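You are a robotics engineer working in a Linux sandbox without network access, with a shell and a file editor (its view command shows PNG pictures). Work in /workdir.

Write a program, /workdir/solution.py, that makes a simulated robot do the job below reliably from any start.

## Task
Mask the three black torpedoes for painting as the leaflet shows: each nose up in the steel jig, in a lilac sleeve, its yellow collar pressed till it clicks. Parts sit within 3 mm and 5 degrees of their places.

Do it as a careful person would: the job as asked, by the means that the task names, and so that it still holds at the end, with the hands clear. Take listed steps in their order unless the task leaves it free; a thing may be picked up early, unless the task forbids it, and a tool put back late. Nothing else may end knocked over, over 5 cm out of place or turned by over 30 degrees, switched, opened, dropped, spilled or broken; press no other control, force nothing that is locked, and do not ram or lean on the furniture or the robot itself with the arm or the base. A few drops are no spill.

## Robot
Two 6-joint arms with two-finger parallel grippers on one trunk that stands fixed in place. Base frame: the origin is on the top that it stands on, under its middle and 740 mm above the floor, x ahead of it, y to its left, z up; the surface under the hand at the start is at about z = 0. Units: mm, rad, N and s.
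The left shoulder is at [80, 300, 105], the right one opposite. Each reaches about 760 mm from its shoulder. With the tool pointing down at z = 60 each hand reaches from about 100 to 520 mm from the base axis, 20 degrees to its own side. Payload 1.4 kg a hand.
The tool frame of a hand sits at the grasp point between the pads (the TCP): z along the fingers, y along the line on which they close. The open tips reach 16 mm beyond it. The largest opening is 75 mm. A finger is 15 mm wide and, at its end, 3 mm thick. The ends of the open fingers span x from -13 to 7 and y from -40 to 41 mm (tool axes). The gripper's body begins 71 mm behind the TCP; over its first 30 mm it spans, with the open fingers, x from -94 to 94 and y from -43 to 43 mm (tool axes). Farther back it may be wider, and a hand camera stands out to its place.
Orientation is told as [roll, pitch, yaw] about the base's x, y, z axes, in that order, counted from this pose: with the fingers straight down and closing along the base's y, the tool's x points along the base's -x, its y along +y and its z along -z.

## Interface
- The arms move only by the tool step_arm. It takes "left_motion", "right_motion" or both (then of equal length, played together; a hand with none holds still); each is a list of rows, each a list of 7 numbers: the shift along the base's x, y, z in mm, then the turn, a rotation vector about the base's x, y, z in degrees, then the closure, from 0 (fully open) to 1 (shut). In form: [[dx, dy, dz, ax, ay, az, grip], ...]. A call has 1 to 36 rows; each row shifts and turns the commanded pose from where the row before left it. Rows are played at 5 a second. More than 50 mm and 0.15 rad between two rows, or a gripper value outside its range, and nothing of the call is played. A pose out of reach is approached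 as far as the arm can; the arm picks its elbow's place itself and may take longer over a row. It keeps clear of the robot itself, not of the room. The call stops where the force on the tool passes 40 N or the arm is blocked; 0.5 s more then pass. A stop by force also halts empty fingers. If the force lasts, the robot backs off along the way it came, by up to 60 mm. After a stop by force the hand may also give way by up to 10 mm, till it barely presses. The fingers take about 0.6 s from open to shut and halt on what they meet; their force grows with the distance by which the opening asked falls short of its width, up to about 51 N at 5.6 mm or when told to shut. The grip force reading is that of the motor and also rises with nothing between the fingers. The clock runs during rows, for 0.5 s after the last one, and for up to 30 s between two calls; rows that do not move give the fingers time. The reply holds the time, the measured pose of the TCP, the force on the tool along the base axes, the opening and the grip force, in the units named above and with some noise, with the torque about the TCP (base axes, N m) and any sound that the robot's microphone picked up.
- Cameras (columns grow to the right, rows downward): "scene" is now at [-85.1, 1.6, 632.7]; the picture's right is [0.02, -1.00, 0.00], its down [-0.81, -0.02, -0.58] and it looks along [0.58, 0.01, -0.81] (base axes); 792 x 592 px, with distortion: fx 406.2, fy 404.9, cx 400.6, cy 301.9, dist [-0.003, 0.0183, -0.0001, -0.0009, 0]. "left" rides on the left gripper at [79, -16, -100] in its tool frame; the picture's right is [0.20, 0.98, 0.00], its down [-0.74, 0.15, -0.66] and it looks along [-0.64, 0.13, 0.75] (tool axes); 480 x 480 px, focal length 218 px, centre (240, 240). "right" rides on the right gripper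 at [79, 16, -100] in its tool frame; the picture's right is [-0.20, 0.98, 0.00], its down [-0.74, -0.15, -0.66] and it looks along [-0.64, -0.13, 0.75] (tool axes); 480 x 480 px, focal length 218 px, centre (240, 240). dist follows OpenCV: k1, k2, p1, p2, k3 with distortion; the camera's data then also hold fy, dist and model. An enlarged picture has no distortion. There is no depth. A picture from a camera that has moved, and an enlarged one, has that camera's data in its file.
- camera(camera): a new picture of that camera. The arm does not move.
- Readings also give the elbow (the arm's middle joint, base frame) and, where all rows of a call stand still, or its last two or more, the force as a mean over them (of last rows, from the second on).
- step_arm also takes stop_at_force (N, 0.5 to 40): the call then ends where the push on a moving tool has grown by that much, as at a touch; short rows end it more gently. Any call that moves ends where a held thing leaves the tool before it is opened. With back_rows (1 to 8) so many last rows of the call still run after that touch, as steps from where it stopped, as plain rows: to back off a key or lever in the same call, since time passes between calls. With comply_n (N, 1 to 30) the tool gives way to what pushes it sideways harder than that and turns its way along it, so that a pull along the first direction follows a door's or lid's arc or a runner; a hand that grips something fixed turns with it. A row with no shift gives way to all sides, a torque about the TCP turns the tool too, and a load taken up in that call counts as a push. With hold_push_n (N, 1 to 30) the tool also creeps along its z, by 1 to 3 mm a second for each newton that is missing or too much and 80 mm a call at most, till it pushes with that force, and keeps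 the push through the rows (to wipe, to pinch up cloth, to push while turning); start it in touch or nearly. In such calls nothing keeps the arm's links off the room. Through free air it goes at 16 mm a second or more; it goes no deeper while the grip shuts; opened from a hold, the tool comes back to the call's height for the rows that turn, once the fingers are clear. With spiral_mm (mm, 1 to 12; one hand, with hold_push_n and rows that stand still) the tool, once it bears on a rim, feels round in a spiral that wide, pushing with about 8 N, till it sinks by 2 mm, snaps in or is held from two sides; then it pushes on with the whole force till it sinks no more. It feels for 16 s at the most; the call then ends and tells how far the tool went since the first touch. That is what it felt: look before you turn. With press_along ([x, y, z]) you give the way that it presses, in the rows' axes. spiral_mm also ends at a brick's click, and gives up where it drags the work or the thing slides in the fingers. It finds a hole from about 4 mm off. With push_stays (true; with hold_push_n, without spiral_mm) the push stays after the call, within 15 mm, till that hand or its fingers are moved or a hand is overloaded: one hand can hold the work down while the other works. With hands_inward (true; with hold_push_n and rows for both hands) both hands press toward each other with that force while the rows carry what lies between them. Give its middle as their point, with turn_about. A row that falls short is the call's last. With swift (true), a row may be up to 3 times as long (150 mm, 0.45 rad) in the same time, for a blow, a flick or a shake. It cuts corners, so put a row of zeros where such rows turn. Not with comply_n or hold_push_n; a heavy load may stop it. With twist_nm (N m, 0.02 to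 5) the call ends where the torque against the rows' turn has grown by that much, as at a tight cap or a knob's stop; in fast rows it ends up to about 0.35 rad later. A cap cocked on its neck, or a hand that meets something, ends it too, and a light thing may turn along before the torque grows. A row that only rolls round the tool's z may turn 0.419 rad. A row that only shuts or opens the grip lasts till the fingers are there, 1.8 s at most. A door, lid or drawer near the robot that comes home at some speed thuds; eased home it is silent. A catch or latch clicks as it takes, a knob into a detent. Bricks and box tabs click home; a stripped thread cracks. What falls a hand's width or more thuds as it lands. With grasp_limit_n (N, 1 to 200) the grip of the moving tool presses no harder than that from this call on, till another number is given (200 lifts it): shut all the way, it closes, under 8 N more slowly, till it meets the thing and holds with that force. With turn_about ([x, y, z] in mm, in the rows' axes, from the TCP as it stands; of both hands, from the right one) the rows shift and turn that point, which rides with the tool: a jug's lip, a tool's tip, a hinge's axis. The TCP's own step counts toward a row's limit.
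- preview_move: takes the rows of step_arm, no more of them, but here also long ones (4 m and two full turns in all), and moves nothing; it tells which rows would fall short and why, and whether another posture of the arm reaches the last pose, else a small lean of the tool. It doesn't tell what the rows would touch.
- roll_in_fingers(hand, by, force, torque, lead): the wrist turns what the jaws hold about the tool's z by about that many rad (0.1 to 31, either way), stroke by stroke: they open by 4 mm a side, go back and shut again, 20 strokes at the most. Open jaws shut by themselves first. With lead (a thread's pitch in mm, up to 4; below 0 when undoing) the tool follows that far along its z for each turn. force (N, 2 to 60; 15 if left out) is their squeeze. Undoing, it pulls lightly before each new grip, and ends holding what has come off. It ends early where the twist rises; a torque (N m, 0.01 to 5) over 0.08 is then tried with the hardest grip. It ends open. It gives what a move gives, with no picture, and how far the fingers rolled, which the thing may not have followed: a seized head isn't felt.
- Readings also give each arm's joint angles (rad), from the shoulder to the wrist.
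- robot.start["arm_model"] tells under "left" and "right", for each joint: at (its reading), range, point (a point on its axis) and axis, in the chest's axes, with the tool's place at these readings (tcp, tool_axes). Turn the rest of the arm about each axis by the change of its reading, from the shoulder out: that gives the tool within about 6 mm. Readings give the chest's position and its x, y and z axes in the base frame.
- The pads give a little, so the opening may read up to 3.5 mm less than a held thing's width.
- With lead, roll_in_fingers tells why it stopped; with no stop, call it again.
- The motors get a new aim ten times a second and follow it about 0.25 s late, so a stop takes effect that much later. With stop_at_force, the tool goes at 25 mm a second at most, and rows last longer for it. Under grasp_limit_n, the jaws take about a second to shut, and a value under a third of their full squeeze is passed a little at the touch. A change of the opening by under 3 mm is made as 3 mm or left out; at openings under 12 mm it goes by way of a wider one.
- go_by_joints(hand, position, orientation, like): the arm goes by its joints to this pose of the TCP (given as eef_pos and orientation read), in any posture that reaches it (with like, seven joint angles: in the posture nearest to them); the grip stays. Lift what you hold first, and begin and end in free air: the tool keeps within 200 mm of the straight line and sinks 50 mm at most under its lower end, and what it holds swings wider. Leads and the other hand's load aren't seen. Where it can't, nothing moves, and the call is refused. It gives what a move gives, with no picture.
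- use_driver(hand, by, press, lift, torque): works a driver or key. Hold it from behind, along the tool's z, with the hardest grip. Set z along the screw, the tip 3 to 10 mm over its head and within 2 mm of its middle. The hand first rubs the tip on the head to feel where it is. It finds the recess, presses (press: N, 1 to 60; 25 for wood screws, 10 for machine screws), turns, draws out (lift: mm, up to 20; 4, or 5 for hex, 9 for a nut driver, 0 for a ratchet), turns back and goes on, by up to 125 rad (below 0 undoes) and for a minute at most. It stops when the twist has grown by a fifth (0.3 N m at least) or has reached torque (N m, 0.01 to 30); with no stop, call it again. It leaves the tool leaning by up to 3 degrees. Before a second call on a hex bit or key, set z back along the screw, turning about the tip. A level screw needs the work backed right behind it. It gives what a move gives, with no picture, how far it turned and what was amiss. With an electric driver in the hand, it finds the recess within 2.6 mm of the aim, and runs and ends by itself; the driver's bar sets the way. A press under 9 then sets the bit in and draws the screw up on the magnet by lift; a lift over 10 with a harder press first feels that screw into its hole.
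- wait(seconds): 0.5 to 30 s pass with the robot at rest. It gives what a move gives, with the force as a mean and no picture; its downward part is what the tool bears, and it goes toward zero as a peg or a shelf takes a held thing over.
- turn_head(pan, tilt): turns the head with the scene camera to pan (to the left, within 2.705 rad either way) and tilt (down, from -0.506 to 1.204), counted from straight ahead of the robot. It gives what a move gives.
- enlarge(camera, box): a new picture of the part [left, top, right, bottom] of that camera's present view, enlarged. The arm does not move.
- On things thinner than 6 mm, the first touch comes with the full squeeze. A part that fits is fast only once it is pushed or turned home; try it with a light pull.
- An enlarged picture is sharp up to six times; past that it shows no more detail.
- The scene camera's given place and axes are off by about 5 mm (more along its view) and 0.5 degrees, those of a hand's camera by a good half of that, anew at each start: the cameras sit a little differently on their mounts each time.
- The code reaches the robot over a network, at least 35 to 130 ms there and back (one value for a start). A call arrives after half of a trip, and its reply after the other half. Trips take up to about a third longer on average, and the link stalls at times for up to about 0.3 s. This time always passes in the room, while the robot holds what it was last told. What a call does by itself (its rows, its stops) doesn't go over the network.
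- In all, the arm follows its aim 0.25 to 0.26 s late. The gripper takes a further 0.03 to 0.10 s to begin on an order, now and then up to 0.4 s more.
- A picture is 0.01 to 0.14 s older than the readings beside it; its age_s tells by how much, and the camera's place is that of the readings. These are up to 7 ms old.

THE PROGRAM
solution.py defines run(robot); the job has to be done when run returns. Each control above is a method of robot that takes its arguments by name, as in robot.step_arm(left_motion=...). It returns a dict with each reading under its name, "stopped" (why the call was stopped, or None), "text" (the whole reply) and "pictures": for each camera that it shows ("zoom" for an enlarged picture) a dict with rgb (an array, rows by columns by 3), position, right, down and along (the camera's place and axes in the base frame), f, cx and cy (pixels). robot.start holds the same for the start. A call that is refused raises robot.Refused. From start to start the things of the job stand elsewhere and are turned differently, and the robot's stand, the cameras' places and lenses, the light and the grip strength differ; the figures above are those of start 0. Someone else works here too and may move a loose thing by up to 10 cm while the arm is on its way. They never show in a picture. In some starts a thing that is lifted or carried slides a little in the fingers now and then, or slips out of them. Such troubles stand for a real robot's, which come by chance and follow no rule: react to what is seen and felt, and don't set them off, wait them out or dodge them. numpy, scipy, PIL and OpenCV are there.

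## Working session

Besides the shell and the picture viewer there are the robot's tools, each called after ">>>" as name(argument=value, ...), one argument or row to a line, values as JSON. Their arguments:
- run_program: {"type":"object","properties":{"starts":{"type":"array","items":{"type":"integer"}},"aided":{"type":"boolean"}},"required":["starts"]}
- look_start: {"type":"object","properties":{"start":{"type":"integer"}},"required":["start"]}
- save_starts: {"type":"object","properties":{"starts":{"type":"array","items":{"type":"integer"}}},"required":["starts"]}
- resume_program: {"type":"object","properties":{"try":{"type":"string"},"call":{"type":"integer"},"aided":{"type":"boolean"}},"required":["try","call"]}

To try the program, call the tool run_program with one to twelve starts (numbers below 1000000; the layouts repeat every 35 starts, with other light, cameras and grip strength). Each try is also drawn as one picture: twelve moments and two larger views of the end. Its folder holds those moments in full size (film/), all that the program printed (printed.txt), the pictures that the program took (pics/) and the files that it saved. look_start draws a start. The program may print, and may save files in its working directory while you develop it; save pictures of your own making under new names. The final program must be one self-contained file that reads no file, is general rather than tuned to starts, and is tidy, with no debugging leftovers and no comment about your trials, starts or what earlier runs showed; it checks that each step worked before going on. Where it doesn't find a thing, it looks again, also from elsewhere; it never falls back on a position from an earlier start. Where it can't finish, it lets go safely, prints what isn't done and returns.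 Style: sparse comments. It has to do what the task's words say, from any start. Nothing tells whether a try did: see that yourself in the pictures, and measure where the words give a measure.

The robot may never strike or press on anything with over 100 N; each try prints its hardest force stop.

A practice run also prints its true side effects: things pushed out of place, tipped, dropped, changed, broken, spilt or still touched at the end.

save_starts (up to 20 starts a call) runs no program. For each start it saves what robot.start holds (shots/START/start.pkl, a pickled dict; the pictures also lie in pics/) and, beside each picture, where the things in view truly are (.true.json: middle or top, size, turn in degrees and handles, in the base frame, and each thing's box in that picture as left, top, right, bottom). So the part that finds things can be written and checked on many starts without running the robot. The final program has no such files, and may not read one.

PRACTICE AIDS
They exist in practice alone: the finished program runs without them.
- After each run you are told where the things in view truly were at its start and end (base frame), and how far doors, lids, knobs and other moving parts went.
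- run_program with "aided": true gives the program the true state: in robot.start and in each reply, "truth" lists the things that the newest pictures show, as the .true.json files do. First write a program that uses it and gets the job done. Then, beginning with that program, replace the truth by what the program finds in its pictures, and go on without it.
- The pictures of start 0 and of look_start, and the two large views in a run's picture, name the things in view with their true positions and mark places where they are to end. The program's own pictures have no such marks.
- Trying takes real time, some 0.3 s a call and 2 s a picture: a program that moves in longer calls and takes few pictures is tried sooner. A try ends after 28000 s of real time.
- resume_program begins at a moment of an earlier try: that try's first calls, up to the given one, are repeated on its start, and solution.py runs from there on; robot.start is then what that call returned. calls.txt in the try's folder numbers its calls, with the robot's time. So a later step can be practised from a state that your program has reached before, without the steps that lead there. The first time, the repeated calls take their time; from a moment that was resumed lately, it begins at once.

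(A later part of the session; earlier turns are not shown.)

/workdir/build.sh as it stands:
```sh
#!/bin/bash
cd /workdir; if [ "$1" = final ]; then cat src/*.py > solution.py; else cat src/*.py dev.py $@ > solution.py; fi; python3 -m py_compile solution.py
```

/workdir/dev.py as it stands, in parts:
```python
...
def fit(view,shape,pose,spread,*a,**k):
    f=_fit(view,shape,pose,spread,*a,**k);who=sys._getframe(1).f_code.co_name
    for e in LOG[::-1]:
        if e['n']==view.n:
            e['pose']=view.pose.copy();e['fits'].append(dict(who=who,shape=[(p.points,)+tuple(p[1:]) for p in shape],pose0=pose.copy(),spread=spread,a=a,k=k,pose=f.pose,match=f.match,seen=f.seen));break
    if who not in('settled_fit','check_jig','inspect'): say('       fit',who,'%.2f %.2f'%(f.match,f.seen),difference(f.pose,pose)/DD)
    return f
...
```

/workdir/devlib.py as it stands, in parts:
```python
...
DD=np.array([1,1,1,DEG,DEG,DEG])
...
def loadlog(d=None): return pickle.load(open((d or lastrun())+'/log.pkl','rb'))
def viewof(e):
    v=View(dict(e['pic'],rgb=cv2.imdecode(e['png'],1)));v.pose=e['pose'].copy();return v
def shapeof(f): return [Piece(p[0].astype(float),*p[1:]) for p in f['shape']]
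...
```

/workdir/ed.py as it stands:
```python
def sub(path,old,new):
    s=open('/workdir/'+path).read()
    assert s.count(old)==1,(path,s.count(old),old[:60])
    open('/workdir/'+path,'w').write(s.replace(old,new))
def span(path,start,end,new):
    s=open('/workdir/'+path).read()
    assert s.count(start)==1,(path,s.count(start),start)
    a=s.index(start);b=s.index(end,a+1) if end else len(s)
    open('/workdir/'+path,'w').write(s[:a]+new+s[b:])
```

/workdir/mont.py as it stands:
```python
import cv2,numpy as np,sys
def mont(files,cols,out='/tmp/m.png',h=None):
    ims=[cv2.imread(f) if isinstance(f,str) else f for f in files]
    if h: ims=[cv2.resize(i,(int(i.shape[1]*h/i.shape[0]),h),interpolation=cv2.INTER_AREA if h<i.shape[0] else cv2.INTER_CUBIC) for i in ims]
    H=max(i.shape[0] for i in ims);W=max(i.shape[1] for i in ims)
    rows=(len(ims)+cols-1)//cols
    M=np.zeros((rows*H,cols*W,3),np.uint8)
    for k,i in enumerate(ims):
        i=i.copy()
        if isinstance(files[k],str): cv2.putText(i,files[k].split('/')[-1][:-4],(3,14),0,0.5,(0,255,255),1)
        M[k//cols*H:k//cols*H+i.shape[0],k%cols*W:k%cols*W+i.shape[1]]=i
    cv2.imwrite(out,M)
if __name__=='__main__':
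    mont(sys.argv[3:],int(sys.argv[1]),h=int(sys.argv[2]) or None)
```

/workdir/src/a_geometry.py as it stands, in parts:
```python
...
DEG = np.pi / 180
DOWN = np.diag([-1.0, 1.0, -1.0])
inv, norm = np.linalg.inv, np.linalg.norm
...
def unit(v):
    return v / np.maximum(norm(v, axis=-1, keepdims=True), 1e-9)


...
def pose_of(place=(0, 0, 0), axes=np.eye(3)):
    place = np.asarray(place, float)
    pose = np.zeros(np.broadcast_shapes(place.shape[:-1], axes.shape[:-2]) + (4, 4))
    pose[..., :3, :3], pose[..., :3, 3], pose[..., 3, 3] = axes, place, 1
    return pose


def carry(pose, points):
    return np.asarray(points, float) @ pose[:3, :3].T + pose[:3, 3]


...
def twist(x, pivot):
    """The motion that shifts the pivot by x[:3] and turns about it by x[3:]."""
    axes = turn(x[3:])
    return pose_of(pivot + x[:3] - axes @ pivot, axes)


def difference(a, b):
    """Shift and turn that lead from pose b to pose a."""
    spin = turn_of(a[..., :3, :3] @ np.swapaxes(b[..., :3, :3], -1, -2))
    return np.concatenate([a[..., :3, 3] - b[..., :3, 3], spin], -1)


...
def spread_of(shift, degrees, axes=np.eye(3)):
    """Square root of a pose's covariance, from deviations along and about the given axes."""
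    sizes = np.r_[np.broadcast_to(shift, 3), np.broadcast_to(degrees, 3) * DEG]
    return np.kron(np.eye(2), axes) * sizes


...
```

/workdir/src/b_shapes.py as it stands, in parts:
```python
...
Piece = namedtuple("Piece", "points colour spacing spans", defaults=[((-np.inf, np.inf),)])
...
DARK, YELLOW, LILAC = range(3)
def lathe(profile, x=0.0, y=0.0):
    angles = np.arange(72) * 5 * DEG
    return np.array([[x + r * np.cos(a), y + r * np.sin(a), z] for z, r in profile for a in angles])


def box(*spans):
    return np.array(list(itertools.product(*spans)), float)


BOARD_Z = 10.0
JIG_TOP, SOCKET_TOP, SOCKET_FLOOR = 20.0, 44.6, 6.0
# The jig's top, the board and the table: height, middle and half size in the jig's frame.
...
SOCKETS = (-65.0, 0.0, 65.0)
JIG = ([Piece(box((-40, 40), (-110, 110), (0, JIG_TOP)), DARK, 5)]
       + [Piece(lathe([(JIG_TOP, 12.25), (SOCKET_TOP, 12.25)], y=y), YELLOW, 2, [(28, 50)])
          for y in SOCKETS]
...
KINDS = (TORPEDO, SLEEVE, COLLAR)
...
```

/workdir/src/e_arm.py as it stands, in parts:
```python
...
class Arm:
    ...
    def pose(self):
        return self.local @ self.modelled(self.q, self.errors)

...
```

View /tmp/m.png

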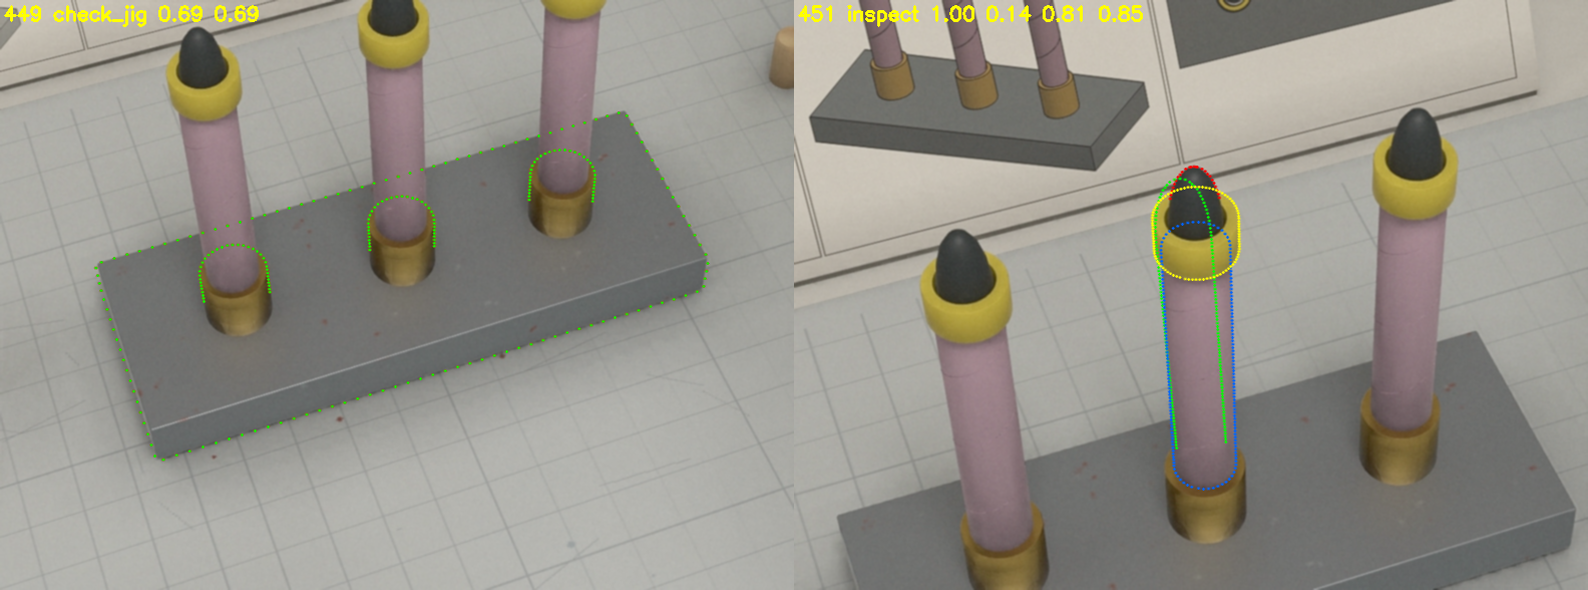

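```bash
cd /workdir && cat > /tmp/jg.py <<'E'
import sys;sys.path.insert(0,'/workdir')
from devlib import *
D=[]
for d in sorted(glob.glob('/workdir/runs/011*')):
    L=loadlog(d);e=[e for e in L if e['tag']=='check_jig'][2]
    ups=[f['pose'][:3,2] for x in L if x['tag']=='inspect' for f in x['fits'][1:2] if f['match']>0.9]
    D.append((viewof(e),e['fits'][-1]['pose'],np.median(ups,0)))
def jig(p):
    hx,hy,z0,z1,st,r,ri,pitch,ox=np.array([40,110,0,20,44.6,12.25,8.7,65,0])+p
    S=(-pitch,0,pitch)
    return ([Piece(box((-hx,hx),(-hy,hy),(z0,z1)),DARK,5)]+[Piece(lathe([(20,r),(st,r)],ox,y),YELLOW,2,[(28,50)]) for y in S]+[Piece(lathe([(st,ri)],ox,y),DARK,2.5) for y in S])
ys=np.array([P[1,3] for _,P,_ in D])
def ev(p):
    R=[];M=[]
    for v,P,up in D:
        sp=spread_of(8,0.7);f=fit(v,jig(p),fit(v,jig(p),P,sp).pose,sp);R.append((up-f.pose[:3,2])[:2]/DEG);M.append(f.match)
    R=np.array(R);return 'match %.3f'%np.mean(M),'x',R[:,0].mean().round(2),R[:,0].std().round(2),'y slope/off',np.polyfit(ys/-200,R[:,1],1),R[:,1].std().round(2)
print(*ev(np.zeros(9)))
for i,n in enumerate('hx hy z0 z1 st r ri pitch ox'.split()):
    for s in(-1,1):
        p=np.zeros(9);p[i]=s*(0.25 if n in('r','ri','pitch') else 0.5);print(n,p[i],*ev(p))
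E
OMP_NUM_THREADS=1 python3 /tmp/jg.py; python3 - <<'E'
import json
T=json.load(open('/workdir/shots/0/pics/000_scene.true.json'))['things']
print([t for t in T if 'jig' in t['name']])
E
```

```text
match 0.948 x 0.08 0.09 y slope/off [ 0.56 -0.06] 0.22
hx -0.5 match 0.846 x 0.6 0.1 y slope/off [ 1.01 -0.16] 0.51
hx 0.5 match 0.958 x -0.44 0.07 y slope/off [-0.04  0.  ] 0.04
hy -0.5 match 0.969 x 0.03 0.08 y slope/off [0.07 0.03] 0.06
hy 0.5 match 0.912 x 0.05 0.08 y slope/off [0.86 0.17] 0.41
z0 -0.5 match 0.965 x 0.09 0.08 y slope/off [ 0.22 -0.01] 0.09
z0 0.5 match 0.874 x 0.07 0.1 y slope/off [ 0.91 -0.15] 0.39
z1 -0.5 match 0.947 x 0.5 0.1 y slope/off [ 0.53 -0.08] 0.22
z1 0.5 match 0.949 x -0.35 0.09 y slope/off [ 0.53 -0.02] 0.21
st -0.5 match 0.907 x -0.37 0.1 y slope/off [ 1.   -0.11] 0.39
st 0.5 match 0.960 x 0.49 0.09 y slope/off [ 0.2  -0.03] 0.09
r -0.25 match 0.930 x -0.15 0.09 y slope/off [ 0.75 -0.07] 0.29
r 0.25 match 0.931 x 0.41 0.1 y slope/off [ 0.42 -0.06] 0.18
ri -0.25 match 0.903 x 0.19 0.09 y slope/off [ 0.4  -0.04] 0.17
ri 0.25 match 0.937 x 0.16 0.1 y slope/off [ 0.65 -0.07] 0.26
pitch -0.25 match 0.920 x 0.05 0.08 y slope/off [0.63 0.05] 0.29
pitch 0.25 match 0.948 x 0.09 0.08 y slope/off [ 0.36 -0.04] 0.18
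ox -0.5 match 0.860 x -0.46 0.11 y slope/off [ 0.86 -0.15] 0.4
ox 0.5 match 0.960 x 0.61 0.08 y slope/off [ 0.27 -0.02] 0.11
[{'name': 'spray jig', 'centre': [387.0, -10.0, 33.0], 'size': [220.0, 80.0, 46.0], 'yaw': -90.0, 'tilt': 0, 'foot_top_z': [10.0, 56.0], 'box': [349, 265, 471, 308]}]
```

```bash
cd /workdir && cat > /tmp/jg2.py <<'E'
import sys;sys.path.insert(0,'/workdir')
from devlib import *
D=[]
for d in sorted(glob.glob('/workdir/runs/011*')):
    s=int(d.split('start')[1]);T=json.load(open(f'/workdir/shots/{s}/pics/000_scene.true.json'))['things']
    J=np.array([t['centre'] for t in T if 'jig' in t['name']][0])*[1,1,0]+10*Z
    L=loadlog(d);e=[e for e in L if e['tag']=='check_jig'][2];v=viewof(e);P=e['fits'][-1]['pose']
    T0=P@pose_of(-J);obs=[]
    feet={'torpedo':[J+o for o in((20,190,0),(-15,245,0),(-50,300,0))],'sleeve':[J+o for o in((50,-190,0),(15,-245,0),(-20,-300,0))],'collar':[np.array(t['centre'])-6*Z for t in T if 'collar' in t['name']]}
    for x in [x for x in L if x['tag']=='search'][:9]:
        f=x['fits'][0];k=KINDS[[0,2,1][f['shape'][0][1]]]
        if f['match']<.8 or f['pose'][2,2]<.9: continue
        ft=min(feet[k.name],key=lambda p:norm(carry(T0,p)-f['pose'][:3,3]))
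        if norm(carry(T0,ft)-f['pose'][:3,3])>12: continue
        g=fit(viewof(x),shapeof(f),f['pose'],spread_of(2,[1,1,0]))
        h={'torpedo':165,'sleeve':49,'collar':6}[k.name];obs.append((ft+h*Z,carry(g.pose,h*Z)))
    for x in [x for x in L if x['tag']=='inspect'][9:12]:
        f=x['fits'][0]
        if f['match']>.8:
            ft=min([J+(0,y,6) for y in SOCKETS],key=lambda p:norm(carry(T0,p)-f['pose'][:3,3]));obs.append((ft+165*Z,carry(f['pose'],165*Z)))
    A,B=map(np.array,zip(*obs))
    def res(x): return np.r_[((unit(carry(twist(x,P[:3,3])@T0,A)-v.place)-unit(B-v.place))*750).ravel()]
    r=least_squares(res,np.zeros(6),loss='soft_l1',f_scale=.5)
    print(s,len(A),r.x/DD,np.abs(r.fun).mean().round(2))
    D.append((v,twist(r.x,P[:3,3])@P))
pickle.dump([(v.pose,P) for v,P in D],open('/tmp/truejig.pkl','wb'))
p0=np.array([40,110,0,20,44.6,12.25,8.7,65,0])
def jig(p):
    hx,hy,z0,z1,st,r,ri,pitch,ox=p
    S=(-pitch,0,pitch)
    return ([Piece(box((-hx,hx),(-hy,hy),(z0,z1)),DARK,5)]+[Piece(lathe([(20,r),(st,r)],ox,y),YELLOW,2,[(28,50)]) for y in S]+[Piece(lathe([(st,ri)],ox,y),DARK,2.5) for y in S])
def ev(p):
    R=[];M=[]
    for v,P in D:
        sp=spread_of(8,0.7);f=fit(v,jig(p),fit(v,jig(p),P,sp).pose,sp);R.append(difference(f.pose,P)/DD);M.append(f.match)
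    return np.array(R),np.mean(M)
def res(p):
    R,M=ev(p);return np.r_[(R/[1,1,1,.15,.15,.3]).ravel(),(p-p0)/[.3,.3,.3,2,2,.2,.2,.05,.05],(1-M)*60]
p=p0.copy()
for it in range(4):
    R,M=ev(p);print(p,M.round(3),R.mean(0),R.std(0))
    Jm=np.array([(res(p+.3*e)-res(p-.3*e))/.6 for e in np.eye(9)]).T
    p=p-np.linalg.lstsq(Jm,res(p),rcond=None)[0]
R,M=ev(p);print(p,M.round(3),R.mean(0),R.std(0))
E
OMP_NUM_THREADS=1 python3 /tmp/jg2.py
```

```text
0 12 [-1.12  0.07 -0.41 -0.08  0.51 -0.02] 0.21
1 12 [-0.35  0.61 -1.32  0.47  0.47  0.3 ] 0.12
10 12 [ 0.48 -0.08 -2.1  -0.26  0.3  -0.26] 0.12
11 12 [-0.69  0.25 -0.46  0.02  0.28 -0.08] 0.09
23 11 [ 0.38 -0.44 -2.4  -0.41  0.5  -0.32] 0.12
33 11 [ 1.22 -0.88 -3.03 -0.46  0.31 -0.39] 0.12
4 11 [-0.75  0.29 -0.51  0.05  0.38  0.  ] 0.12
5 12 [-0.16  0.14 -1.29 -0.13  0.37 -0.2 ] 0.1
6 12 [-0.4   0.21 -0.62 -0.06  0.25 -0.16] 0.11
7 12 [-0.5   0.14 -0.79 -0.08  0.27 -0.17] 0.11
8 12 [-0.68  0.29 -0.47 -0.    0.3  -0.09] 0.1
9 11 [-1.03  0.32 -0.35  0.06  0.5   0.02] 0.15
[ 40.   110.     0.    20.    44.6   12.25   8.7   65.     0.  ] 0.948 [ 0.32 -0.08  1.12  0.08 -0.37  0.11] [0.57 0.31 0.74 0.2  0.09 0.16]
[ 40.19 109.95   0.22  20.55  44.94  12.25   8.81  64.98   0.  ] 0.96 [ 0.56 -0.28  0.24 -0.06 -0.01  0.01] [0.31 0.11 0.31 0.08 0.1  0.07]
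[ 40.02 109.72   0.23  20.76  44.87  12.33   8.72  65.03  -0.  ] 0.973 [ 0.34 -0.25  0.45 -0.05  0.    0.02] [0.26 0.13 0.22 0.08 0.1  0.07]
[ 39.98 109.73   0.2   20.91  45.11  12.23   8.8   65.     0.  ] 0.972 [ 0.36 -0.25  0.33 -0.07 -0.02  0.  ] [0.23 0.12 0.19 0.07 0.1  0.06]
[ 39.89 109.69   0.21  21.27  45.2   12.36   8.72  65.    -0.  ] 0.978 [ 0.3  -0.23  0.21 -0.06 -0.02  0.01] [0.24 0.13 0.21 0.08 0.1  0.06]
```

```bash
cd /workdir && python3 - <<'E'
from ed import *
B='src/b_shapes.py'
sub(B,"20.0, 44.6, 6.0","21.4, 45.4, 6.0")
sub(B,"box((-40, 40), (-110, 110), (0, JIG_TOP))","box((-39.9, 39.9), (-109.7, 109.7), (0.3, JIG_TOP))")
sub(B,"(JIG_TOP, 12.25), (SOCKET_TOP, 12.25)","(JIG_TOP, 12.35), (SOCKET_TOP, 12.35)")
E
./build.sh
cat > rep.sh <<'E'
#!/bin/bash
for d in /workdir/runs/$1_*; do echo "== ${d##*/} $(grep -c 'CHECKPOINT step' $d/dev.txt) steps; clicks at $(grep -A1 snap $d/dev.txt | grep -o 'push [0-9]*' | cut -c6- | tr '\n' ' ') sway $(grep stacks $d/dev.txt | tail -1 | grep -o 't 1[0-9.]*\[[^]]*\]' | cut -c7- | tr -s ' ' | tr -d '\n')"; grep -E "TROUBLE|PUT DOWN|examine|Error|thud" $d/dev.txt | cut -c1-150; done
E
chmod +x rep.sh
```

```text
(no output)
```

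>>> run_program(
  starts=[12,13,14,15,16,17,19,20,25,26,30,34],
  aided=true,
)

```text
start 12: the program ran to its end; ended at 606 s after 450 calls; force stops 0; side effects: none; picture: runs/014_start12/film.png
truly, at the start (base frame, mm): primed torpedo middle [407.0, 80.0, 94.0], turned -90.0 degrees; lilac masking sleeve middle [437.0, -300.0, 59.0], turned -90.0 degrees; primed torpedo middle [372.0, 135.0, 94.0], turned -90.0 degrees; lilac masking sleeve middle [402.0, -355.0, 59.0], turned -90.0 degrees; primed torpedo middle [337.0, 190.0, 94.0], turned -90.0 degrees; lilac masking sleeve middle [367.0, -410.0, 59.0], turned -90.0 degrees; yellow masking collar middle [251.0, -5.0, 16.0], turned -68.0 degrees; yellow masking collar middle [247.0, -71.0, 16.0], turned -133.0 degrees; yellow masking collar middle [191.0, -201.0, 16.0], turned 49.0 degrees; spray jig middle [387.0, -110.0, 33.0], turned -90.0 degrees; masking board middle [357.0, -110.0, 28.0], turned -90.0 degrees; leaflet middle [648.0, -129.0, 133.0], turned -89.0 degrees; blue tray middle [247.0, 635.0, 13.0], turned -90.0 degrees
truly, at the end (base frame, mm): primed torpedo middle [387.0, -45.0, 100.0], turned -119.0 degrees; lilac masking sleeve middle [387.0, -175.0, 105.0], turned -69.0 degrees; primed torpedo middle [387.0, -110.0, 100.0], turned -130.0 degrees; lilac masking sleeve middle [387.0, -110.0, 105.0], turned -63.0 degrees; primed torpedo middle [387.0, -175.0, 100.0], turned -129.0 degrees; lilac masking sleeve middle [387.0, -45.0, 105.0], turned -57.0 degrees; yellow masking collar middle [387.0, -110.0, 160.0], turned -93.0 degrees; yellow masking collar middle [387.0, -45.0, 160.0], turned -132.0 degrees; yellow masking collar middle [387.0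, -175.0, 160.0], turned 82.0 degrees; blue tray middle [247.0, 635.0, 13.0], turned -90.0 degrees; spray jig middle [387.0, -110.0, 33.0], turned -90.0 degrees; masking board middle [357.0, -110.0, 28.0], turned -90.0 degrees
the jig is not where it was
the right arm does not reach there
the right arm does not reach there
All three torpedoes are masked.

start 13: the program ran to its end; ended at 588 s after 414 calls; force stops 0; side effects: none; picture: runs/014_start13/film.png
truly, at the start (base frame, mm): primed torpedo middle [357.0, 130.0, 94.0], turned -90.0 degrees; lilac masking sleeve middle [387.0, -250.0, 59.0], turned -90.0 degrees; primed torpedo middle [322.0, 185.0, 94.0], turned -90.0 degrees; lilac masking sleeve middle [352.0, -305.0, 59.0], turned -90.0 degrees; primed torpedo middle [287.0, 240.0, 94.0], turned -105.0 degrees; lilac masking sleeve middle [317.0, -360.0, 59.0], turned -90.0 degrees; yellow masking collar middle [183.0, 146.0, 16.0], turned 121.0 degrees; yellow masking collar middle [209.0, -187.0, 16.0], turned 57.0 degrees; yellow masking collar middle [223.0, -1.0, 16.0], turned 139.0 degrees; spray jig middle [337.0, -60.0, 33.0], turned -90.0 degrees; masking board middle [307.0, -60.0, 28.0], turned -90.0 degrees; leaflet middle [592.0, -60.0, 133.0], turned -90.0 degrees
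truly, at the end (base frame, mm): primed torpedo middle [337.0, 5.0, 100.0], turned -109.0 degrees; lilac masking sleeve middle [337.0, -126.0, 105.0], turned -68.0 degrees; primed torpedo middle [337.0, -60.0, 100.0], turned -108.0 degrees; lilac masking sleeve middle [337.0, -60.0, 105.0], turned -75.0 degrees; primed torpedo middle [338.0, -125.0, 100.0], turned -136.0 degrees; lilac masking sleeve middle [337.0, 5.0, 105.0], turned -87.0 degrees; yellow masking collar middle [337.0, 5.0, 160.0], turned 93.0 degrees; yellow masking collar middle [338.0, -125.0, 160.0], turned 83.0 degrees; yellow masking collar middle [337.0, -60.0, 160.0], turned 112.0 degrees
All three torpedoes are masked.

start 14: the program ran to its end; ended at 570 s after 407 calls; force stops 0; side effects: none; picture: runs/014_start14/film.png
truly, at the start (base frame, mm): primed torpedo middle [407.0, 80.0, 94.0], turned -90.0 degrees; lilac masking sleeve middle [437.0, -300.0, 59.0], turned -90.0 degrees; primed torpedo middle [372.0, 135.0, 94.0], turned -90.0 degrees; lilac masking sleeve middle [402.0, -355.0, 59.0], turned -90.0 degrees; primed torpedo middle [337.0, 190.0, 94.0], turned -90.0 degrees; lilac masking sleeve middle [367.0, -410.0, 59.0], turned -90.0 degrees; yellow masking collar middle [290.0, -141.0, 16.0], turned 59.0 degrees; yellow masking collar middle [208.0, 16.0, 16.0], turned 139.0 degrees; yellow masking collar middle [271.0, -67.0, 16.0], turned -125.0 degrees; spray jig middle [387.0, -110.0, 33.0], turned -90.0 degrees; masking board middle [357.0, -110.0, 28.0], turned -90.0 degrees; leaflet middle [642.0, -110.0, 133.0], turned -90.0 degrees; blue tray middle [247.0, 635.0, 13.0], turned -90.0 degrees
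truly, at the end (base frame, mm): primed torpedo middle [259.0, 177.0, 18.0], turned -101.0 degrees; lilac masking sleeve middle [437.0, -300.0, 59.0], turned -90.0 degrees; primed torpedo middle [387.0, -110.0, 100.0], turned 163.0 degrees; lilac masking sleeve middle [402.0, -355.0, 59.0], turned -90.0 degrees; primed torpedo middle [387.0, -45.0, 100.0], turned -113.0 degrees; lilac masking sleeve middle [367.0, -410.0, 59.0], turned -90.0 degrees; yellow masking collar middle [290.0, -141.0, 16.0], turned 59.0 degrees; yellow masking collar middle [208.0, 16.0, 16.0], turned 139.0 degrees; yellow masking collar middle [271.0, -67.0, 16.0], turned -125.0 degrees; blue tray middle [247.0, 635.0, 13.0], turned -90.0 degrees; spray jig middle [387.0, -110.0, 33.0], turned -90.0 degrees; masking board middle [357.0, -110.0, 28.0], turned -90.0 degrees
the jig is not where it was
the jig is not where it was
the jig is not where it was
the jig is not where it was
the jig is not where it was
the jig is not where it was
the jig is not where it was
the jig is not where it was
the jig is not where it was
the torpedo is not where it was
the torpedo is not where it was
the torpedo is not where it was
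the torpedo is not where it was
Not done: right socket: no torpedo, no sleeve, no collar; middle socket: no sleeve, no collar; left socket: no sleeve, no collar

start 15: the program ran to its end; ended at 574 s after 440 calls; force stops 0; side effects: none; picture: runs/014_start15/film.png
truly, at the start (base frame, mm): primed torpedo middle [408.0, 280.0, 94.0], turned -91.0 degrees; lilac masking sleeve middle [437.0, -100.0, 59.0], turned -90.0 degrees; primed torpedo middle [372.0, 335.0, 94.0], turned -90.0 degrees; lilac masking sleeve middle [402.0, -155.0, 59.0], turned -90.0 degrees; primed torpedo middle [337.0, 390.0, 94.0], turned -90.0 degrees; lilac masking sleeve middle [367.0, -210.0, 59.0], turned -90.0 degrees; yellow masking collar middle [184.0, -63.0, 16.0], turned -54.0 degrees; yellow masking collar middle [186.0, 13.0, 16.0], turned -175.0 degrees; yellow masking collar middle [185.0, 62.0, 16.0], turned -4.0 degrees; spray jig middle [387.0, 90.0, 33.0], turned -90.0 degrees; masking board middle [357.0, 90.0, 28.0], turned -90.0 degrees; leaflet middle [646.0, 97.0, 133.0], turned -89.0 degrees
truly, at the end (base frame, mm): primed torpedo middle [387.0, 155.0, 100.0], turned -111.0 degrees; lilac masking sleeve middle [387.0, 25.0, 105.0], turned -76.0 degrees; primed torpedo middle [387.0, 90.0, 100.0], turned -131.0 degrees; lilac masking sleeve middle [387.0, 90.0, 105.0], turned -56.0 degrees; primed torpedo middle [387.0, 25.0, 100.0], turned -133.0 degrees; lilac masking sleeve middle [387.0, 155.0, 105.0], turned -58.0 degrees; yellow masking collar middle [387.0, 25.0, 160.0], turned -36.0 degrees; yellow masking collar middle [387.0, 90.0, 160.0], turned -141.0 degrees; yellow masking collar middle [387.0, 155.0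, 160.0], turned 34.0 degrees; masking board middle [357.0, 90.0, 28.0], turned -90.0 degrees; spray jig middle [387.0, 90.0, 33.0], turned -90.0 degrees
All three torpedoes are masked.

start 16: the program ran to its end; ended at 535 s after 426 calls; force stops 0; side effects: none; picture: runs/014_start16/film.png
truly, at the start (base frame, mm): primed torpedo middle [407.0, 80.0, 94.0], turned -90.0 degrees; lilac masking sleeve middle [437.0, -300.0, 59.0], turned -90.0 degrees; primed torpedo middle [372.0, 135.0, 94.0], turned -90.0 degrees; lilac masking sleeve middle [402.0, -355.0, 59.0], turned -90.0 degrees; primed torpedo middle [337.0, 190.0, 94.0], turned -90.0 degrees; lilac masking sleeve middle [367.0, -410.0, 59.0], turned -90.0 degrees; yellow masking collar middle [237.0, -338.0, 16.0], turned 26.0 degrees; yellow masking collar middle [293.0, -102.0, 16.0], turned -32.0 degrees; yellow masking collar middle [267.0, -400.0, 16.0], turned -129.0 degrees; spray jig middle [387.0, -110.0, 33.0], turned -90.0 degrees; masking board middle [357.0, -110.0, 28.0], turned -90.0 degrees; leaflet middle [645.0, -114.0, 133.0], turned -91.0 degrees; blue tray middle [247.0, 635.0, 13.0], turned -90.0 degrees
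truly, at the end (base frame, mm): primed torpedo middle [387.0, -45.0, 100.0], turned -117.0 degrees; lilac masking sleeve middle [387.0, -175.0, 105.0], turned -56.0 degrees; primed torpedo middle [386.0, -110.0, 100.0], turned -136.0 degrees; lilac masking sleeve middle [387.0, -110.0, 105.0], turned -56.0 degrees; primed torpedo middle [387.0, -175.0, 100.0], turned -133.0 degrees; lilac masking sleeve middle [387.0, -45.0, 105.0], turned -60.0 degrees; yellow masking collar middle [386.0, -175.0, 160.0], turned 90.0 degrees; yellow masking collar middle [387.0, -45.0, 160.0], turned -6.0 degrees; yellow masking collar middle [386.0, -110.0, 160.0], turned -37.0 degrees; blue tray middle [247.0, 635.0, 13.0], turned -90.0 degrees; spray jig middle [387.0, -110.0, 33.0], turned -90.0 degrees; masking board middle [357.0, -110.0, 28.0], turned -90.0 degrees
the jig is not where it was
All three torpedoes are masked.

start 17: the program ran to its end; ended at 559 s after 445 calls; force stops 0; side effects: none; picture: runs/014_start17/film.png
truly, at the start (base frame, mm): primed torpedo middle [407.0, 80.0, 94.0], turned -90.0 degrees; lilac masking sleeve middle [437.0, -300.0, 59.0], turned -90.0 degrees; primed torpedo middle [372.0, 135.0, 94.0], turned -90.0 degrees; lilac masking sleeve middle [402.0, -355.0, 59.0], turned -90.0 degrees; primed torpedo middle [337.0, 190.0, 94.0], turned -90.0 degrees; lilac masking sleeve middle [367.0, -410.0, 59.0], turned -90.0 degrees; yellow masking collar middle [206.0, 1.0, 16.0], turned -2.0 degrees; yellow masking collar middle [298.0, -318.0, 16.0], turned 33.0 degrees; yellow masking collar middle [310.0, -460.0, 16.0], turned 102.0 degrees; spray jig middle [387.0, -110.0, 33.0], turned -90.0 degrees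; masking board middle [357.0, -110.0, 28.0], turned -90.0 degrees; leaflet middle [648.0, -112.0, 133.0], turned -90.0 degrees; blue tray middle [247.0, 635.0, 13.0], turned -90.0 degrees
truly, at the end (base frame, mm): primed torpedo middle [387.0, -45.0, 100.0], turned -116.0 degrees; lilac masking sleeve middle [387.0, -175.0, 105.0], turned -57.0 degrees; primed torpedo middle [387.0, -110.0, 100.0], turned -132.0 degrees; lilac masking sleeve middle [387.0, -110.0, 105.0], turned -57.0 degrees; primed torpedo middle [387.0, -175.0, 100.0], turned -115.0 degrees; lilac masking sleeve middle [387.0, -45.0, 105.0], turned -60.0 degrees; yellow masking collar middle [387.0, -110.0, 160.0], turned -31.0 degrees; yellow masking collar middle [387.0, -175.0, 160.0], turned 105.0 degrees; yellow masking collar middle [387.0, -45.0, 160.0], turned -156.0 degrees; blue tray middle [247.0, 635.0, 13.0], turned -90.0 degrees; spray jig middle [387.0, -110.0, 33.0], turned -90.0 degrees; masking board middle [357.0, -110.0, 28.0], turned -90.0 degrees
the collar is not where it was
the collar is not between the fingers
All three torpedoes are masked.

start 19: the program ran to its end; ended at 297 s after 232 calls; force stops 0; side effects: none; picture: runs/014_start19/film.png
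truly, at the start (base frame, mm): primed torpedo middle [406.0, 75.0, 94.0], turned -90.0 degrees; lilac masking sleeve middle [434.0, -306.0, 59.0], turned -90.0 degrees; primed torpedo middle [371.0, 130.0, 94.0], turned -90.0 degrees; lilac masking sleeve middle [399.0, -361.0, 59.0], turned -51.0 degrees; primed torpedo middle [337.0, 185.0, 94.0], turned -91.0 degrees; lilac masking sleeve middle [364.0, -415.0, 59.0], turned -90.0 degrees; yellow masking collar middle [205.0, -16.0, 16.0], turned -63.0 degrees; yellow masking collar middle [239.0, -349.0, 16.0], turned -147.0 degrees; yellow masking collar middle [313.0, -434.0, 16.0], turned -109.0 degrees; blue tray middle [247.0, 635.0, 13.0], turned -90.0 degrees; spray jig middle [385.0, -115.0, 33.0], turned -90.0 degrees; masking board middle [355.0, -115.0, 28.0], turned -90.0 degrees
truly, at the end (base frame, mm): primed torpedo middle [260.0, -196.0, 18.0], turned 8.0 degrees; lilac masking sleeve middle [434.0, -306.0, 59.0], turned -90.0 degrees; primed torpedo middle [385.0, -51.0, 100.0], turned -124.0 degrees; lilac masking sleeve middle [399.0, -361.0, 59.0], turned -51.0 degrees; primed torpedo middle [385.0, -115.0, 100.0], turned -122.0 degrees; lilac masking sleeve middle [364.0, -415.0, 59.0], turned -90.0 degrees; yellow masking collar middle [205.0, -16.0, 16.0], turned -63.0 degrees; yellow masking collar middle [239.0, -349.0, 16.0], turned -147.0 degrees; yellow masking collar middle [313.0, -434.0, 16.0], turned -109.0 degrees; blue tray middle [247.0, 635.0, 13.0], turned -90.0 degrees; spray jig middle [385.0, -115.0, 33.0], turned -90.0 degrees; masking board middle [355.0, -115.0, 28.0], turned -90.0 degrees
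the jig is not where it was
the jig is not where it was
the jig is not where it was
the torpedo is not where it was
the jig is not where it was
the jig is not where it was
the right arm stopped: stopped in row 21 (right hand): the held thing left the tool; the commanded pose is now the measured one
Not done: right socket: no torpedo, no sleeve, no collar; middle socket: no sleeve, no collar; left socket: no sleeve, no collar

start 20: the program ran to its end; ended at 103 s after 83 calls; force stops 0; side effects: none; picture: runs/014_start20/film.png
truly, at the start (base frame, mm): primed torpedo middle [357.0, 180.0, 94.0], turned -90.0 degrees; lilac masking sleeve middle [387.0, -200.0, 59.0], turned -90.0 degrees; primed torpedo middle [322.0, 235.0, 94.0], turned -90.0 degrees; lilac masking sleeve middle [352.0, -255.0, 59.0], turned -90.0 degrees; primed torpedo middle [288.0, 290.0, 94.0], turned -84.0 degrees; lilac masking sleeve middle [317.0, -310.0, 59.0], turned -90.0 degrees; yellow masking collar middle [207.0, 84.0, 16.0], turned 77.0 degrees; yellow masking collar middle [242.0, 34.0, 16.0], turned 44.0 degrees; yellow masking collar middle [247.0, -338.0, 16.0], turned -135.0 degrees; spray jig middle [337.0, -10.0, 33.0], turned -90.0 degrees; masking board middle [307.0, -10.0, 28.0], turned -90.0 degrees; leaflet middle [592.0, -10.0, 133.0], turned -90.0 degrees
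truly, at the end (base frame, mm): primed torpedo middle [237.0, -70.0, 18.0], turned -150.0 degrees; lilac masking sleeve middle [387.0, -200.0, 59.0], turned -90.0 degrees; primed torpedo middle [322.0, 235.0, 94.0], turned -90.0 degrees; lilac masking sleeve middle [352.0, -255.0, 59.0], turned -90.0 degrees; primed torpedo middle [288.0, 290.0, 94.0], turned -84.0 degrees; lilac masking sleeve middle [317.0, -310.0, 59.0], turned -90.0 degrees; yellow masking collar middle [207.0, 84.0, 16.0], turned 77.0 degrees; yellow masking collar middle [242.0, 34.0, 16.0], turned 44.0 degrees; yellow masking collar middle [247.0, -338.0, 16.0], turned -135.0 degrees
the right arm does not reach there
the right arm does not reach there
the jig is not where it was
the jig is not where it was
Not done: right socket: no torpedo, no sleeve, no collar; middle socket: no torpedo, no sleeve, no collar; left socket: no torpedo, no sleeve, no collar

start 25: the program ran to its end; ended at 578 s after 433 calls; force stops 0; side effects: none; picture: runs/014_start25/film.png
truly, at the start (base frame, mm): primed torpedo middle [407.0, 180.0, 94.0], turned -90.0 degrees; lilac masking sleeve middle [437.0, -200.0, 59.0], turned -90.0 degrees; primed torpedo middle [372.0, 235.0, 94.0], turned -90.0 degrees; lilac masking sleeve middle [402.0, -250.0, 60.0], turned -87.0 degrees; primed torpedo middle [336.0, 289.0, 94.0], turned -82.0 degrees; lilac masking sleeve middle [367.0, -310.0, 59.0], turned -90.0 degrees; yellow masking collar middle [279.0, 177.0, 16.0], turned 52.0 degrees; yellow masking collar middle [279.0, 30.0, 16.0], turned -138.0 degrees; yellow masking collar middle [205.0, -220.0, 16.0], turned 48.0 degrees; spray jig middle [387.0, -10.0, 33.0],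 turned -90.0 degrees; masking board middle [357.0, -10.0, 28.0], turned -90.0 degrees; leaflet middle [648.0, -21.0, 133.0], turned -89.0 degrees
truly, at the end (base frame, mm): primed torpedo middle [387.0, 55.0, 100.0], turned -105.0 degrees; lilac masking sleeve middle [387.0, -75.0, 105.0], turned -72.0 degrees; primed torpedo middle [387.0, -10.0, 100.0], turned -118.0 degrees; lilac masking sleeve middle [387.0, -10.0, 105.0], turned -77.0 degrees; primed torpedo middle [387.0, -75.0, 100.0], turned -129.0 degrees; lilac masking sleeve middle [387.0, 55.0, 105.0], turned -59.0 degrees; yellow masking collar middle [387.0, -75.0, 160.0], turned 37.0 degrees; yellow masking collar middle [387.0, 55.0, 160.0], turned -128.0 degrees; yellow masking collar middle [387.0, -10.0, 160.0], turned 117.0 degrees
the collar is not where it was
All three torpedoes are masked.

start 26: the program ran to its end; ended at 553 s after 433 calls; force stops 0; side effects: none; picture: runs/014_start26/film.png
truly, at the start (base frame, mm): primed torpedo middle [357.0, 30.0, 94.0], turned -90.0 degrees; lilac masking sleeve middle [387.0, -350.0, 59.0], turned -90.0 degrees; primed torpedo middle [322.0, 85.0, 94.0], turned -90.0 degrees; lilac masking sleeve middle [352.0, -405.0, 59.0], turned -90.0 degrees; primed torpedo middle [287.0, 140.0, 94.0], turned -90.0 degrees; lilac masking sleeve middle [317.0, -460.0, 59.0], turned -90.0 degrees; yellow masking collar middle [213.0, -124.0, 16.0], turned -54.0 degrees; yellow masking collar middle [211.0, -8.0, 16.0], turned 142.0 degrees; yellow masking collar middle [251.0, -187.0, 16.0], turned -82.0 degrees; spray jig middle [337.0, -160.0, 33.0], turned -90.0 degrees; masking board middle [307.0, -160.0, 28.0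], turned -90.0 degrees; leaflet middle [592.0, -160.0, 133.0], turned -90.0 degrees; blue tray middle [197.0, 585.0, 13.0], turned -90.0 degrees
truly, at the end (base frame, mm): primed torpedo middle [337.0, -95.0, 100.0], turned -120.0 degrees; lilac masking sleeve middle [337.0, -225.0, 105.0], turned -65.0 degrees; primed torpedo middle [337.0, -160.0, 100.0], turned -131.0 degrees; lilac masking sleeve middle [337.0, -160.0, 105.0], turned -57.0 degrees; primed torpedo middle [337.0, -225.0, 100.0], turned -128.0 degrees; lilac masking sleeve middle [337.0, -95.0, 105.0], turned -47.0 degrees; yellow masking collar middle [337.0, -160.0, 160.0], turned -46.0 degrees; yellow masking collar middle [337.0, -95.0, 160.0], turned 115.0 degrees; yellow masking collar middle [337.0, -225.0, 160.0], turned -66.0 degrees; spray jig middle [337.0, -160.0, 33.0], turned -90.0 degrees; blue tray middle [197.0, 585.0, 13.0], turned -90.0 degrees; masking board middle [307.0, -160.0, 28.0], turned -90.0 degrees
the jig is not where it was
All three torpedoes are masked.

start 30: the program ran to its end; ended at 584 s after 435 calls; force stops 0; side effects: none; picture: runs/014_start30/film.png
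truly, at the start (base frame, mm): primed torpedo middle [407.0, 280.0, 94.0], turned -90.0 degrees; lilac masking sleeve middle [437.0, -100.0, 59.0], turned -90.0 degrees; primed torpedo middle [372.0, 335.0, 94.0], turned -90.0 degrees; lilac masking sleeve middle [402.0, -155.0, 59.0], turned -90.0 degrees; primed torpedo middle [337.0, 390.0, 94.0], turned -90.0 degrees; lilac masking sleeve middle [367.0, -210.0, 59.0], turned -90.0 degrees; yellow masking collar middle [306.0, -225.0, 16.0], turned 120.0 degrees; yellow masking collar middle [214.0, 99.0, 16.0], turned 109.0 degrees; yellow masking collar middle [190.0, 27.0, 16.0], turned 113.0 degrees; spray jig middle [387.0, 90.0, 33.0], turned -90.0 degrees; masking board middle [357.0, 90.0, 28.0], turned -90.0 degrees; leaflet middle [649.0, 89.0, 133.0], turned -91.0 degrees
truly, at the end (base frame, mm): primed torpedo middle [387.0, 155.0, 100.0], turned -113.0 degrees; lilac masking sleeve middle [387.0, 25.0, 105.0], turned -77.0 degrees; primed torpedo middle [387.0, 90.0, 100.0], turned -129.0 degrees; lilac masking sleeve middle [387.0, 90.0, 105.0], turned -58.0 degrees; primed torpedo middle [387.0, 25.0, 100.0], turned -132.0 degrees; lilac masking sleeve middle [387.0, 155.0, 105.0], turned -59.0 degrees; yellow masking collar middle [387.0, 155.0, 160.0], turned 157.0 degrees; yellow masking collar middle [387.0, 90.0, 160.0], turned 89.0 degrees; yellow masking collar middle [387.0, 25.0, 160.0], turned 128.0 degrees; masking board middle [357.0, 90.0, 28.0], turned -90.0 degrees; spray jig middle [387.0, 90.0, 33.0], turned -90.0 degrees
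All three torpedoes are masked.

start 34: the program ran to its end; ended at 747 s after 495 calls; force stops 0; side effects: none; picture: runs/014_start34/film.png
truly, at the start (base frame, mm): primed torpedo middle [357.0, 130.0, 94.0], turned -90.0 degrees; lilac masking sleeve middle [385.0, -250.0, 59.0], turned -90.0 degrees; primed torpedo middle [322.0, 185.0, 94.0], turned -90.0 degrees; lilac masking sleeve middle [352.0, -305.0, 59.0], turned -90.0 degrees; primed torpedo middle [287.0, 240.0, 94.0], turned -105.0 degrees; lilac masking sleeve middle [317.0, -360.0, 59.0], turned -90.0 degrees; yellow masking collar middle [159.0, -10.0, 16.0], turned -99.0 degrees; yellow masking collar middle [205.0, -299.0, 16.0], turned 154.0 degrees; yellow masking collar middle [160.0, -177.0, 16.0], turned -178.0 degrees; spray jig middle [337.0, -60.0, 33.0], turned -90.0 degrees; masking board middle [307.0, -60.0, 28.0], turned -90.0 degrees; leaflet middle [592.0, -60.0, 133.0], turned -90.0 degrees
truly, at the end (base frame, mm): primed torpedo middle [234.0, -184.0, 18.0], turned 29.0 degrees; lilac masking sleeve middle [387.0, -250.0, 59.0], turned -90.0 degrees; primed torpedo middle [187.0, 128.0, 17.0], turned 89.0 degrees; lilac masking sleeve middle [352.0, -305.0, 59.0], turned -90.0 degrees; primed torpedo middle [239.0, -3.0, 18.0], turned -149.0 degrees; lilac masking sleeve middle [317.0, -360.0, 59.0], turned -90.0 degrees; yellow masking collar middle [159.0, -10.0, 16.0], turned -99.0 degrees; yellow masking collar middle [205.0, -299.0, 16.0], turned 154.0 degrees; yellow masking collar middle [160.0, -177.0, 16.0], turned -178.0 degrees; spray jig middle [337.0, -60.0, 33.0], turned -90.0 degrees
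the jig is not where it was
the jig is not where it was
the jig is not where it was
the jig is not where it was
the jig is not where it was
the jig is not where it was
the jig is not where it was
the jig is not where it was
the jig is not where it was
the jig is not where it was
the jig is not where it was
the jig is not where it was
the jig is not where it was
the jig is not where it was
the jig is not where it was
the jig is not where it was
the jig is not where it was
the jig is not where it was
Not done: right socket: no torpedo, no sleeve, no collar; middle socket: no torpedo, no sleeve, no collar; left socket: no torpedo, no sleeve, no collar
```

```bash
cd /workdir; grep -h -B1 "TROUBLE the jig" runs/014_*/dev.txt | grep fit | awk '{printf "%s/%s ",$5,$6}'; echo; grep -B7 "does not reach" runs/014_start20/dev.txt runs/014_start12/dev.txt -h | cut -c1-170 | head -40; echo; grep -E "examine|PLAN|TROUBLE the torp|anchor" runs/014_start14/dev.txt | tail -24 | cut -c1-170
```

```text
0.93/0.22 0.92/0.20 0.94/0.21 0.91/0.21 0.89/0.18 0.71/0.08 0.73/0.12 0.00/0.07 0.79/0.19 0.00/0.00 0.94/0.23 0.94/0.23 0.93/0.19 0.96/0.23 0.00/0.00 0.00/0.00 0.76/0.18 0.71/0.24 0.95/0.25 0.91/0.22 0.92/0.20 0.96/0.25 0.93/0.22 0.93/0.20 0.91/0.18 0.90/0.17 0.91/0.15 0.97/0.10 0.93/0.14 0.00/0.00 0.00/0.00 0.79/0.09 0.00/0.00 0.00/0.00 0.78/0.07 0.00/0.00 0.93/0.05 
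[33 31s]        fit sight_jig 0.81 1.00 [-2.6  3.1  1.7  0.1  0.1  0.2]
[33 31s]        fit sight_jig 0.82 1.00 [-0.1 -0.0  0.1 -0.0  0.0 -0.0]
[33 31s] PLAN 3.2s cost 0.1 right torpedo [360.0 178.5  94.1] tilt 45 head 58
[34 34s]    grip (37.0,) gap 37.1 N 0.1
[36 37s]        fit anchor 0.99 1.00 [-0.6  3.9  2.5  0.3  0.1  0.0]
[39 40s]        fit anchor 0.99 1.00 [-0.3  0.4  1.3  0.0  0.0  0.0]
[44 46s]    grip (0, 35) gap 13.9 N 36.4
[44 46s] TROUBLE the right arm does not reach there
[44 46s] CHECKPOINT step
[45 47s] TROUBLE the right arm does not reach there
--
[117 139s] SURVEY 0.6s [ 390.9 -101.5] t[338 198  94] s[ 441 -290   59] s[ 406 -345   59] s[ 372 -401   59] c[250 -63  16] c[ 195 -193   16] c[254   2  16]
[117 139s]    stacks  | t 16.0[-0.3  0.1] | t 16.0[-0.2  0.1]
[117 139s] PLAN 0.4s cost 0.0 right torpedo [337.8 197.6  94.1] tilt 45 head 61
[118 142s]    grip (37.0,) gap 36.6 N 0.0
[120 149s]        fit anchor 0.99 1.00 [-0.2  3.8  5.5  0.5  0.2  0.0]
[123 153s]        fit anchor 0.99 1.00 [-0.1  1.4  0.5  0.1 -0.0  0.0]
[128 159s]    grip (0, 35) gap 14.1 N 29.7
[128 159s] TROUBLE the right arm does not reach there
[128 159s] CHECKPOINT step
[129 160s]    relax [-51.1 299.2  -5.6] mouth -45.0 lean [0.1 0.4] F [-0.5 -0.8 -0.1] gap 14.1 TRUE [337 190  94] t0 10.0
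[129 160s] TROUBLE the right arm does not reach there

[368 509s] PLAN 0.2s cost 13.9 left torpedo [238.0 532.9   8.0] tilt 64 head 180
[368 509s]    examine  [322.0 532.7   8.0 154.0 533.0   7.9]
[370 509s]        fit examine 0.84 1.00 [ -5.9 -16.1  18.2  -0.0  -2.2  -1.9]
[371 509s]        fit examine 0.00 0.00 [0.0 0.0 0.0 0.0 0.0 0.0]
[371 509s]    examined [322.0 532.7   8.0 154.0 533.0   7.9] TRUE [259 177  18] t90 8.0
[371 509s] PLAN 0.2s cost 13.9 left torpedo [238.0 532.9   8.0] tilt 64 head 180
[375 522s]        fit anchor 0.39 1.00 [ 0.4  0.4  0.1  0.0 -0.0 -0.4]
[375 522s] TROUBLE the torpedo is not where it was
[385 531s] PLAN 0.2s cost 9.0 left torpedo [238.0 532.9   8.0] tilt 70 head 180
[385 531s]    examine  [322.0 532.7   8.0 154.0 533.0   7.9]
[387 531s]        fit examine 0.81 1.00 [ -4.9 -15.1  17.1  -0.0  -1.7  -1.5]
[388 531s]        fit examine 0.00 0.00 [0.0 0.0 0.0 0.0 0.0 0.0]
[388 531s]    examined [322.0 532.7   8.0 154.0 533.0   7.9] TRUE [259 177  18] t90 8.0
[388 531s] PLAN 0.2s cost 9.0 left torpedo [238.0 532.9   8.0] tilt 70 head 180
[391 543s]        fit anchor 0.43 1.00 [ 4.0  1.5  0.0  0.0 -0.1 -0.3]
[391 543s] TROUBLE the torpedo is not where it was
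[400 550s] PLAN 0.2s cost 16.7 left torpedo [238.0 532.9   8.0] tilt 70 head 180
[400 550s]    examine  [322.0 532.7   8.0 154.0 533.0   7.9]
[402 550s]        fit examine 0.81 1.00 [ -4.9 -15.4  17.4  -0.0  -1.8  -1.5]
[403 550s]        fit examine 0.00 0.00 [0.0 0.0 0.0 0.0 0.0 0.0]
[403 550s]    examined [322.0 532.7   8.0 154.0 533.0   7.9] TRUE [259 177  18] t90 8.0
[403 550s] PLAN 0.2s cost 16.7 left torpedo [238.0 532.9   8.0] tilt 70 head 180
[406 562s]        fit anchor 0.40 1.00 [-0.5  1.6 -0.1  0.0  0.0 -0.2]
[406 562s] TROUBLE the torpedo is not where it was
```

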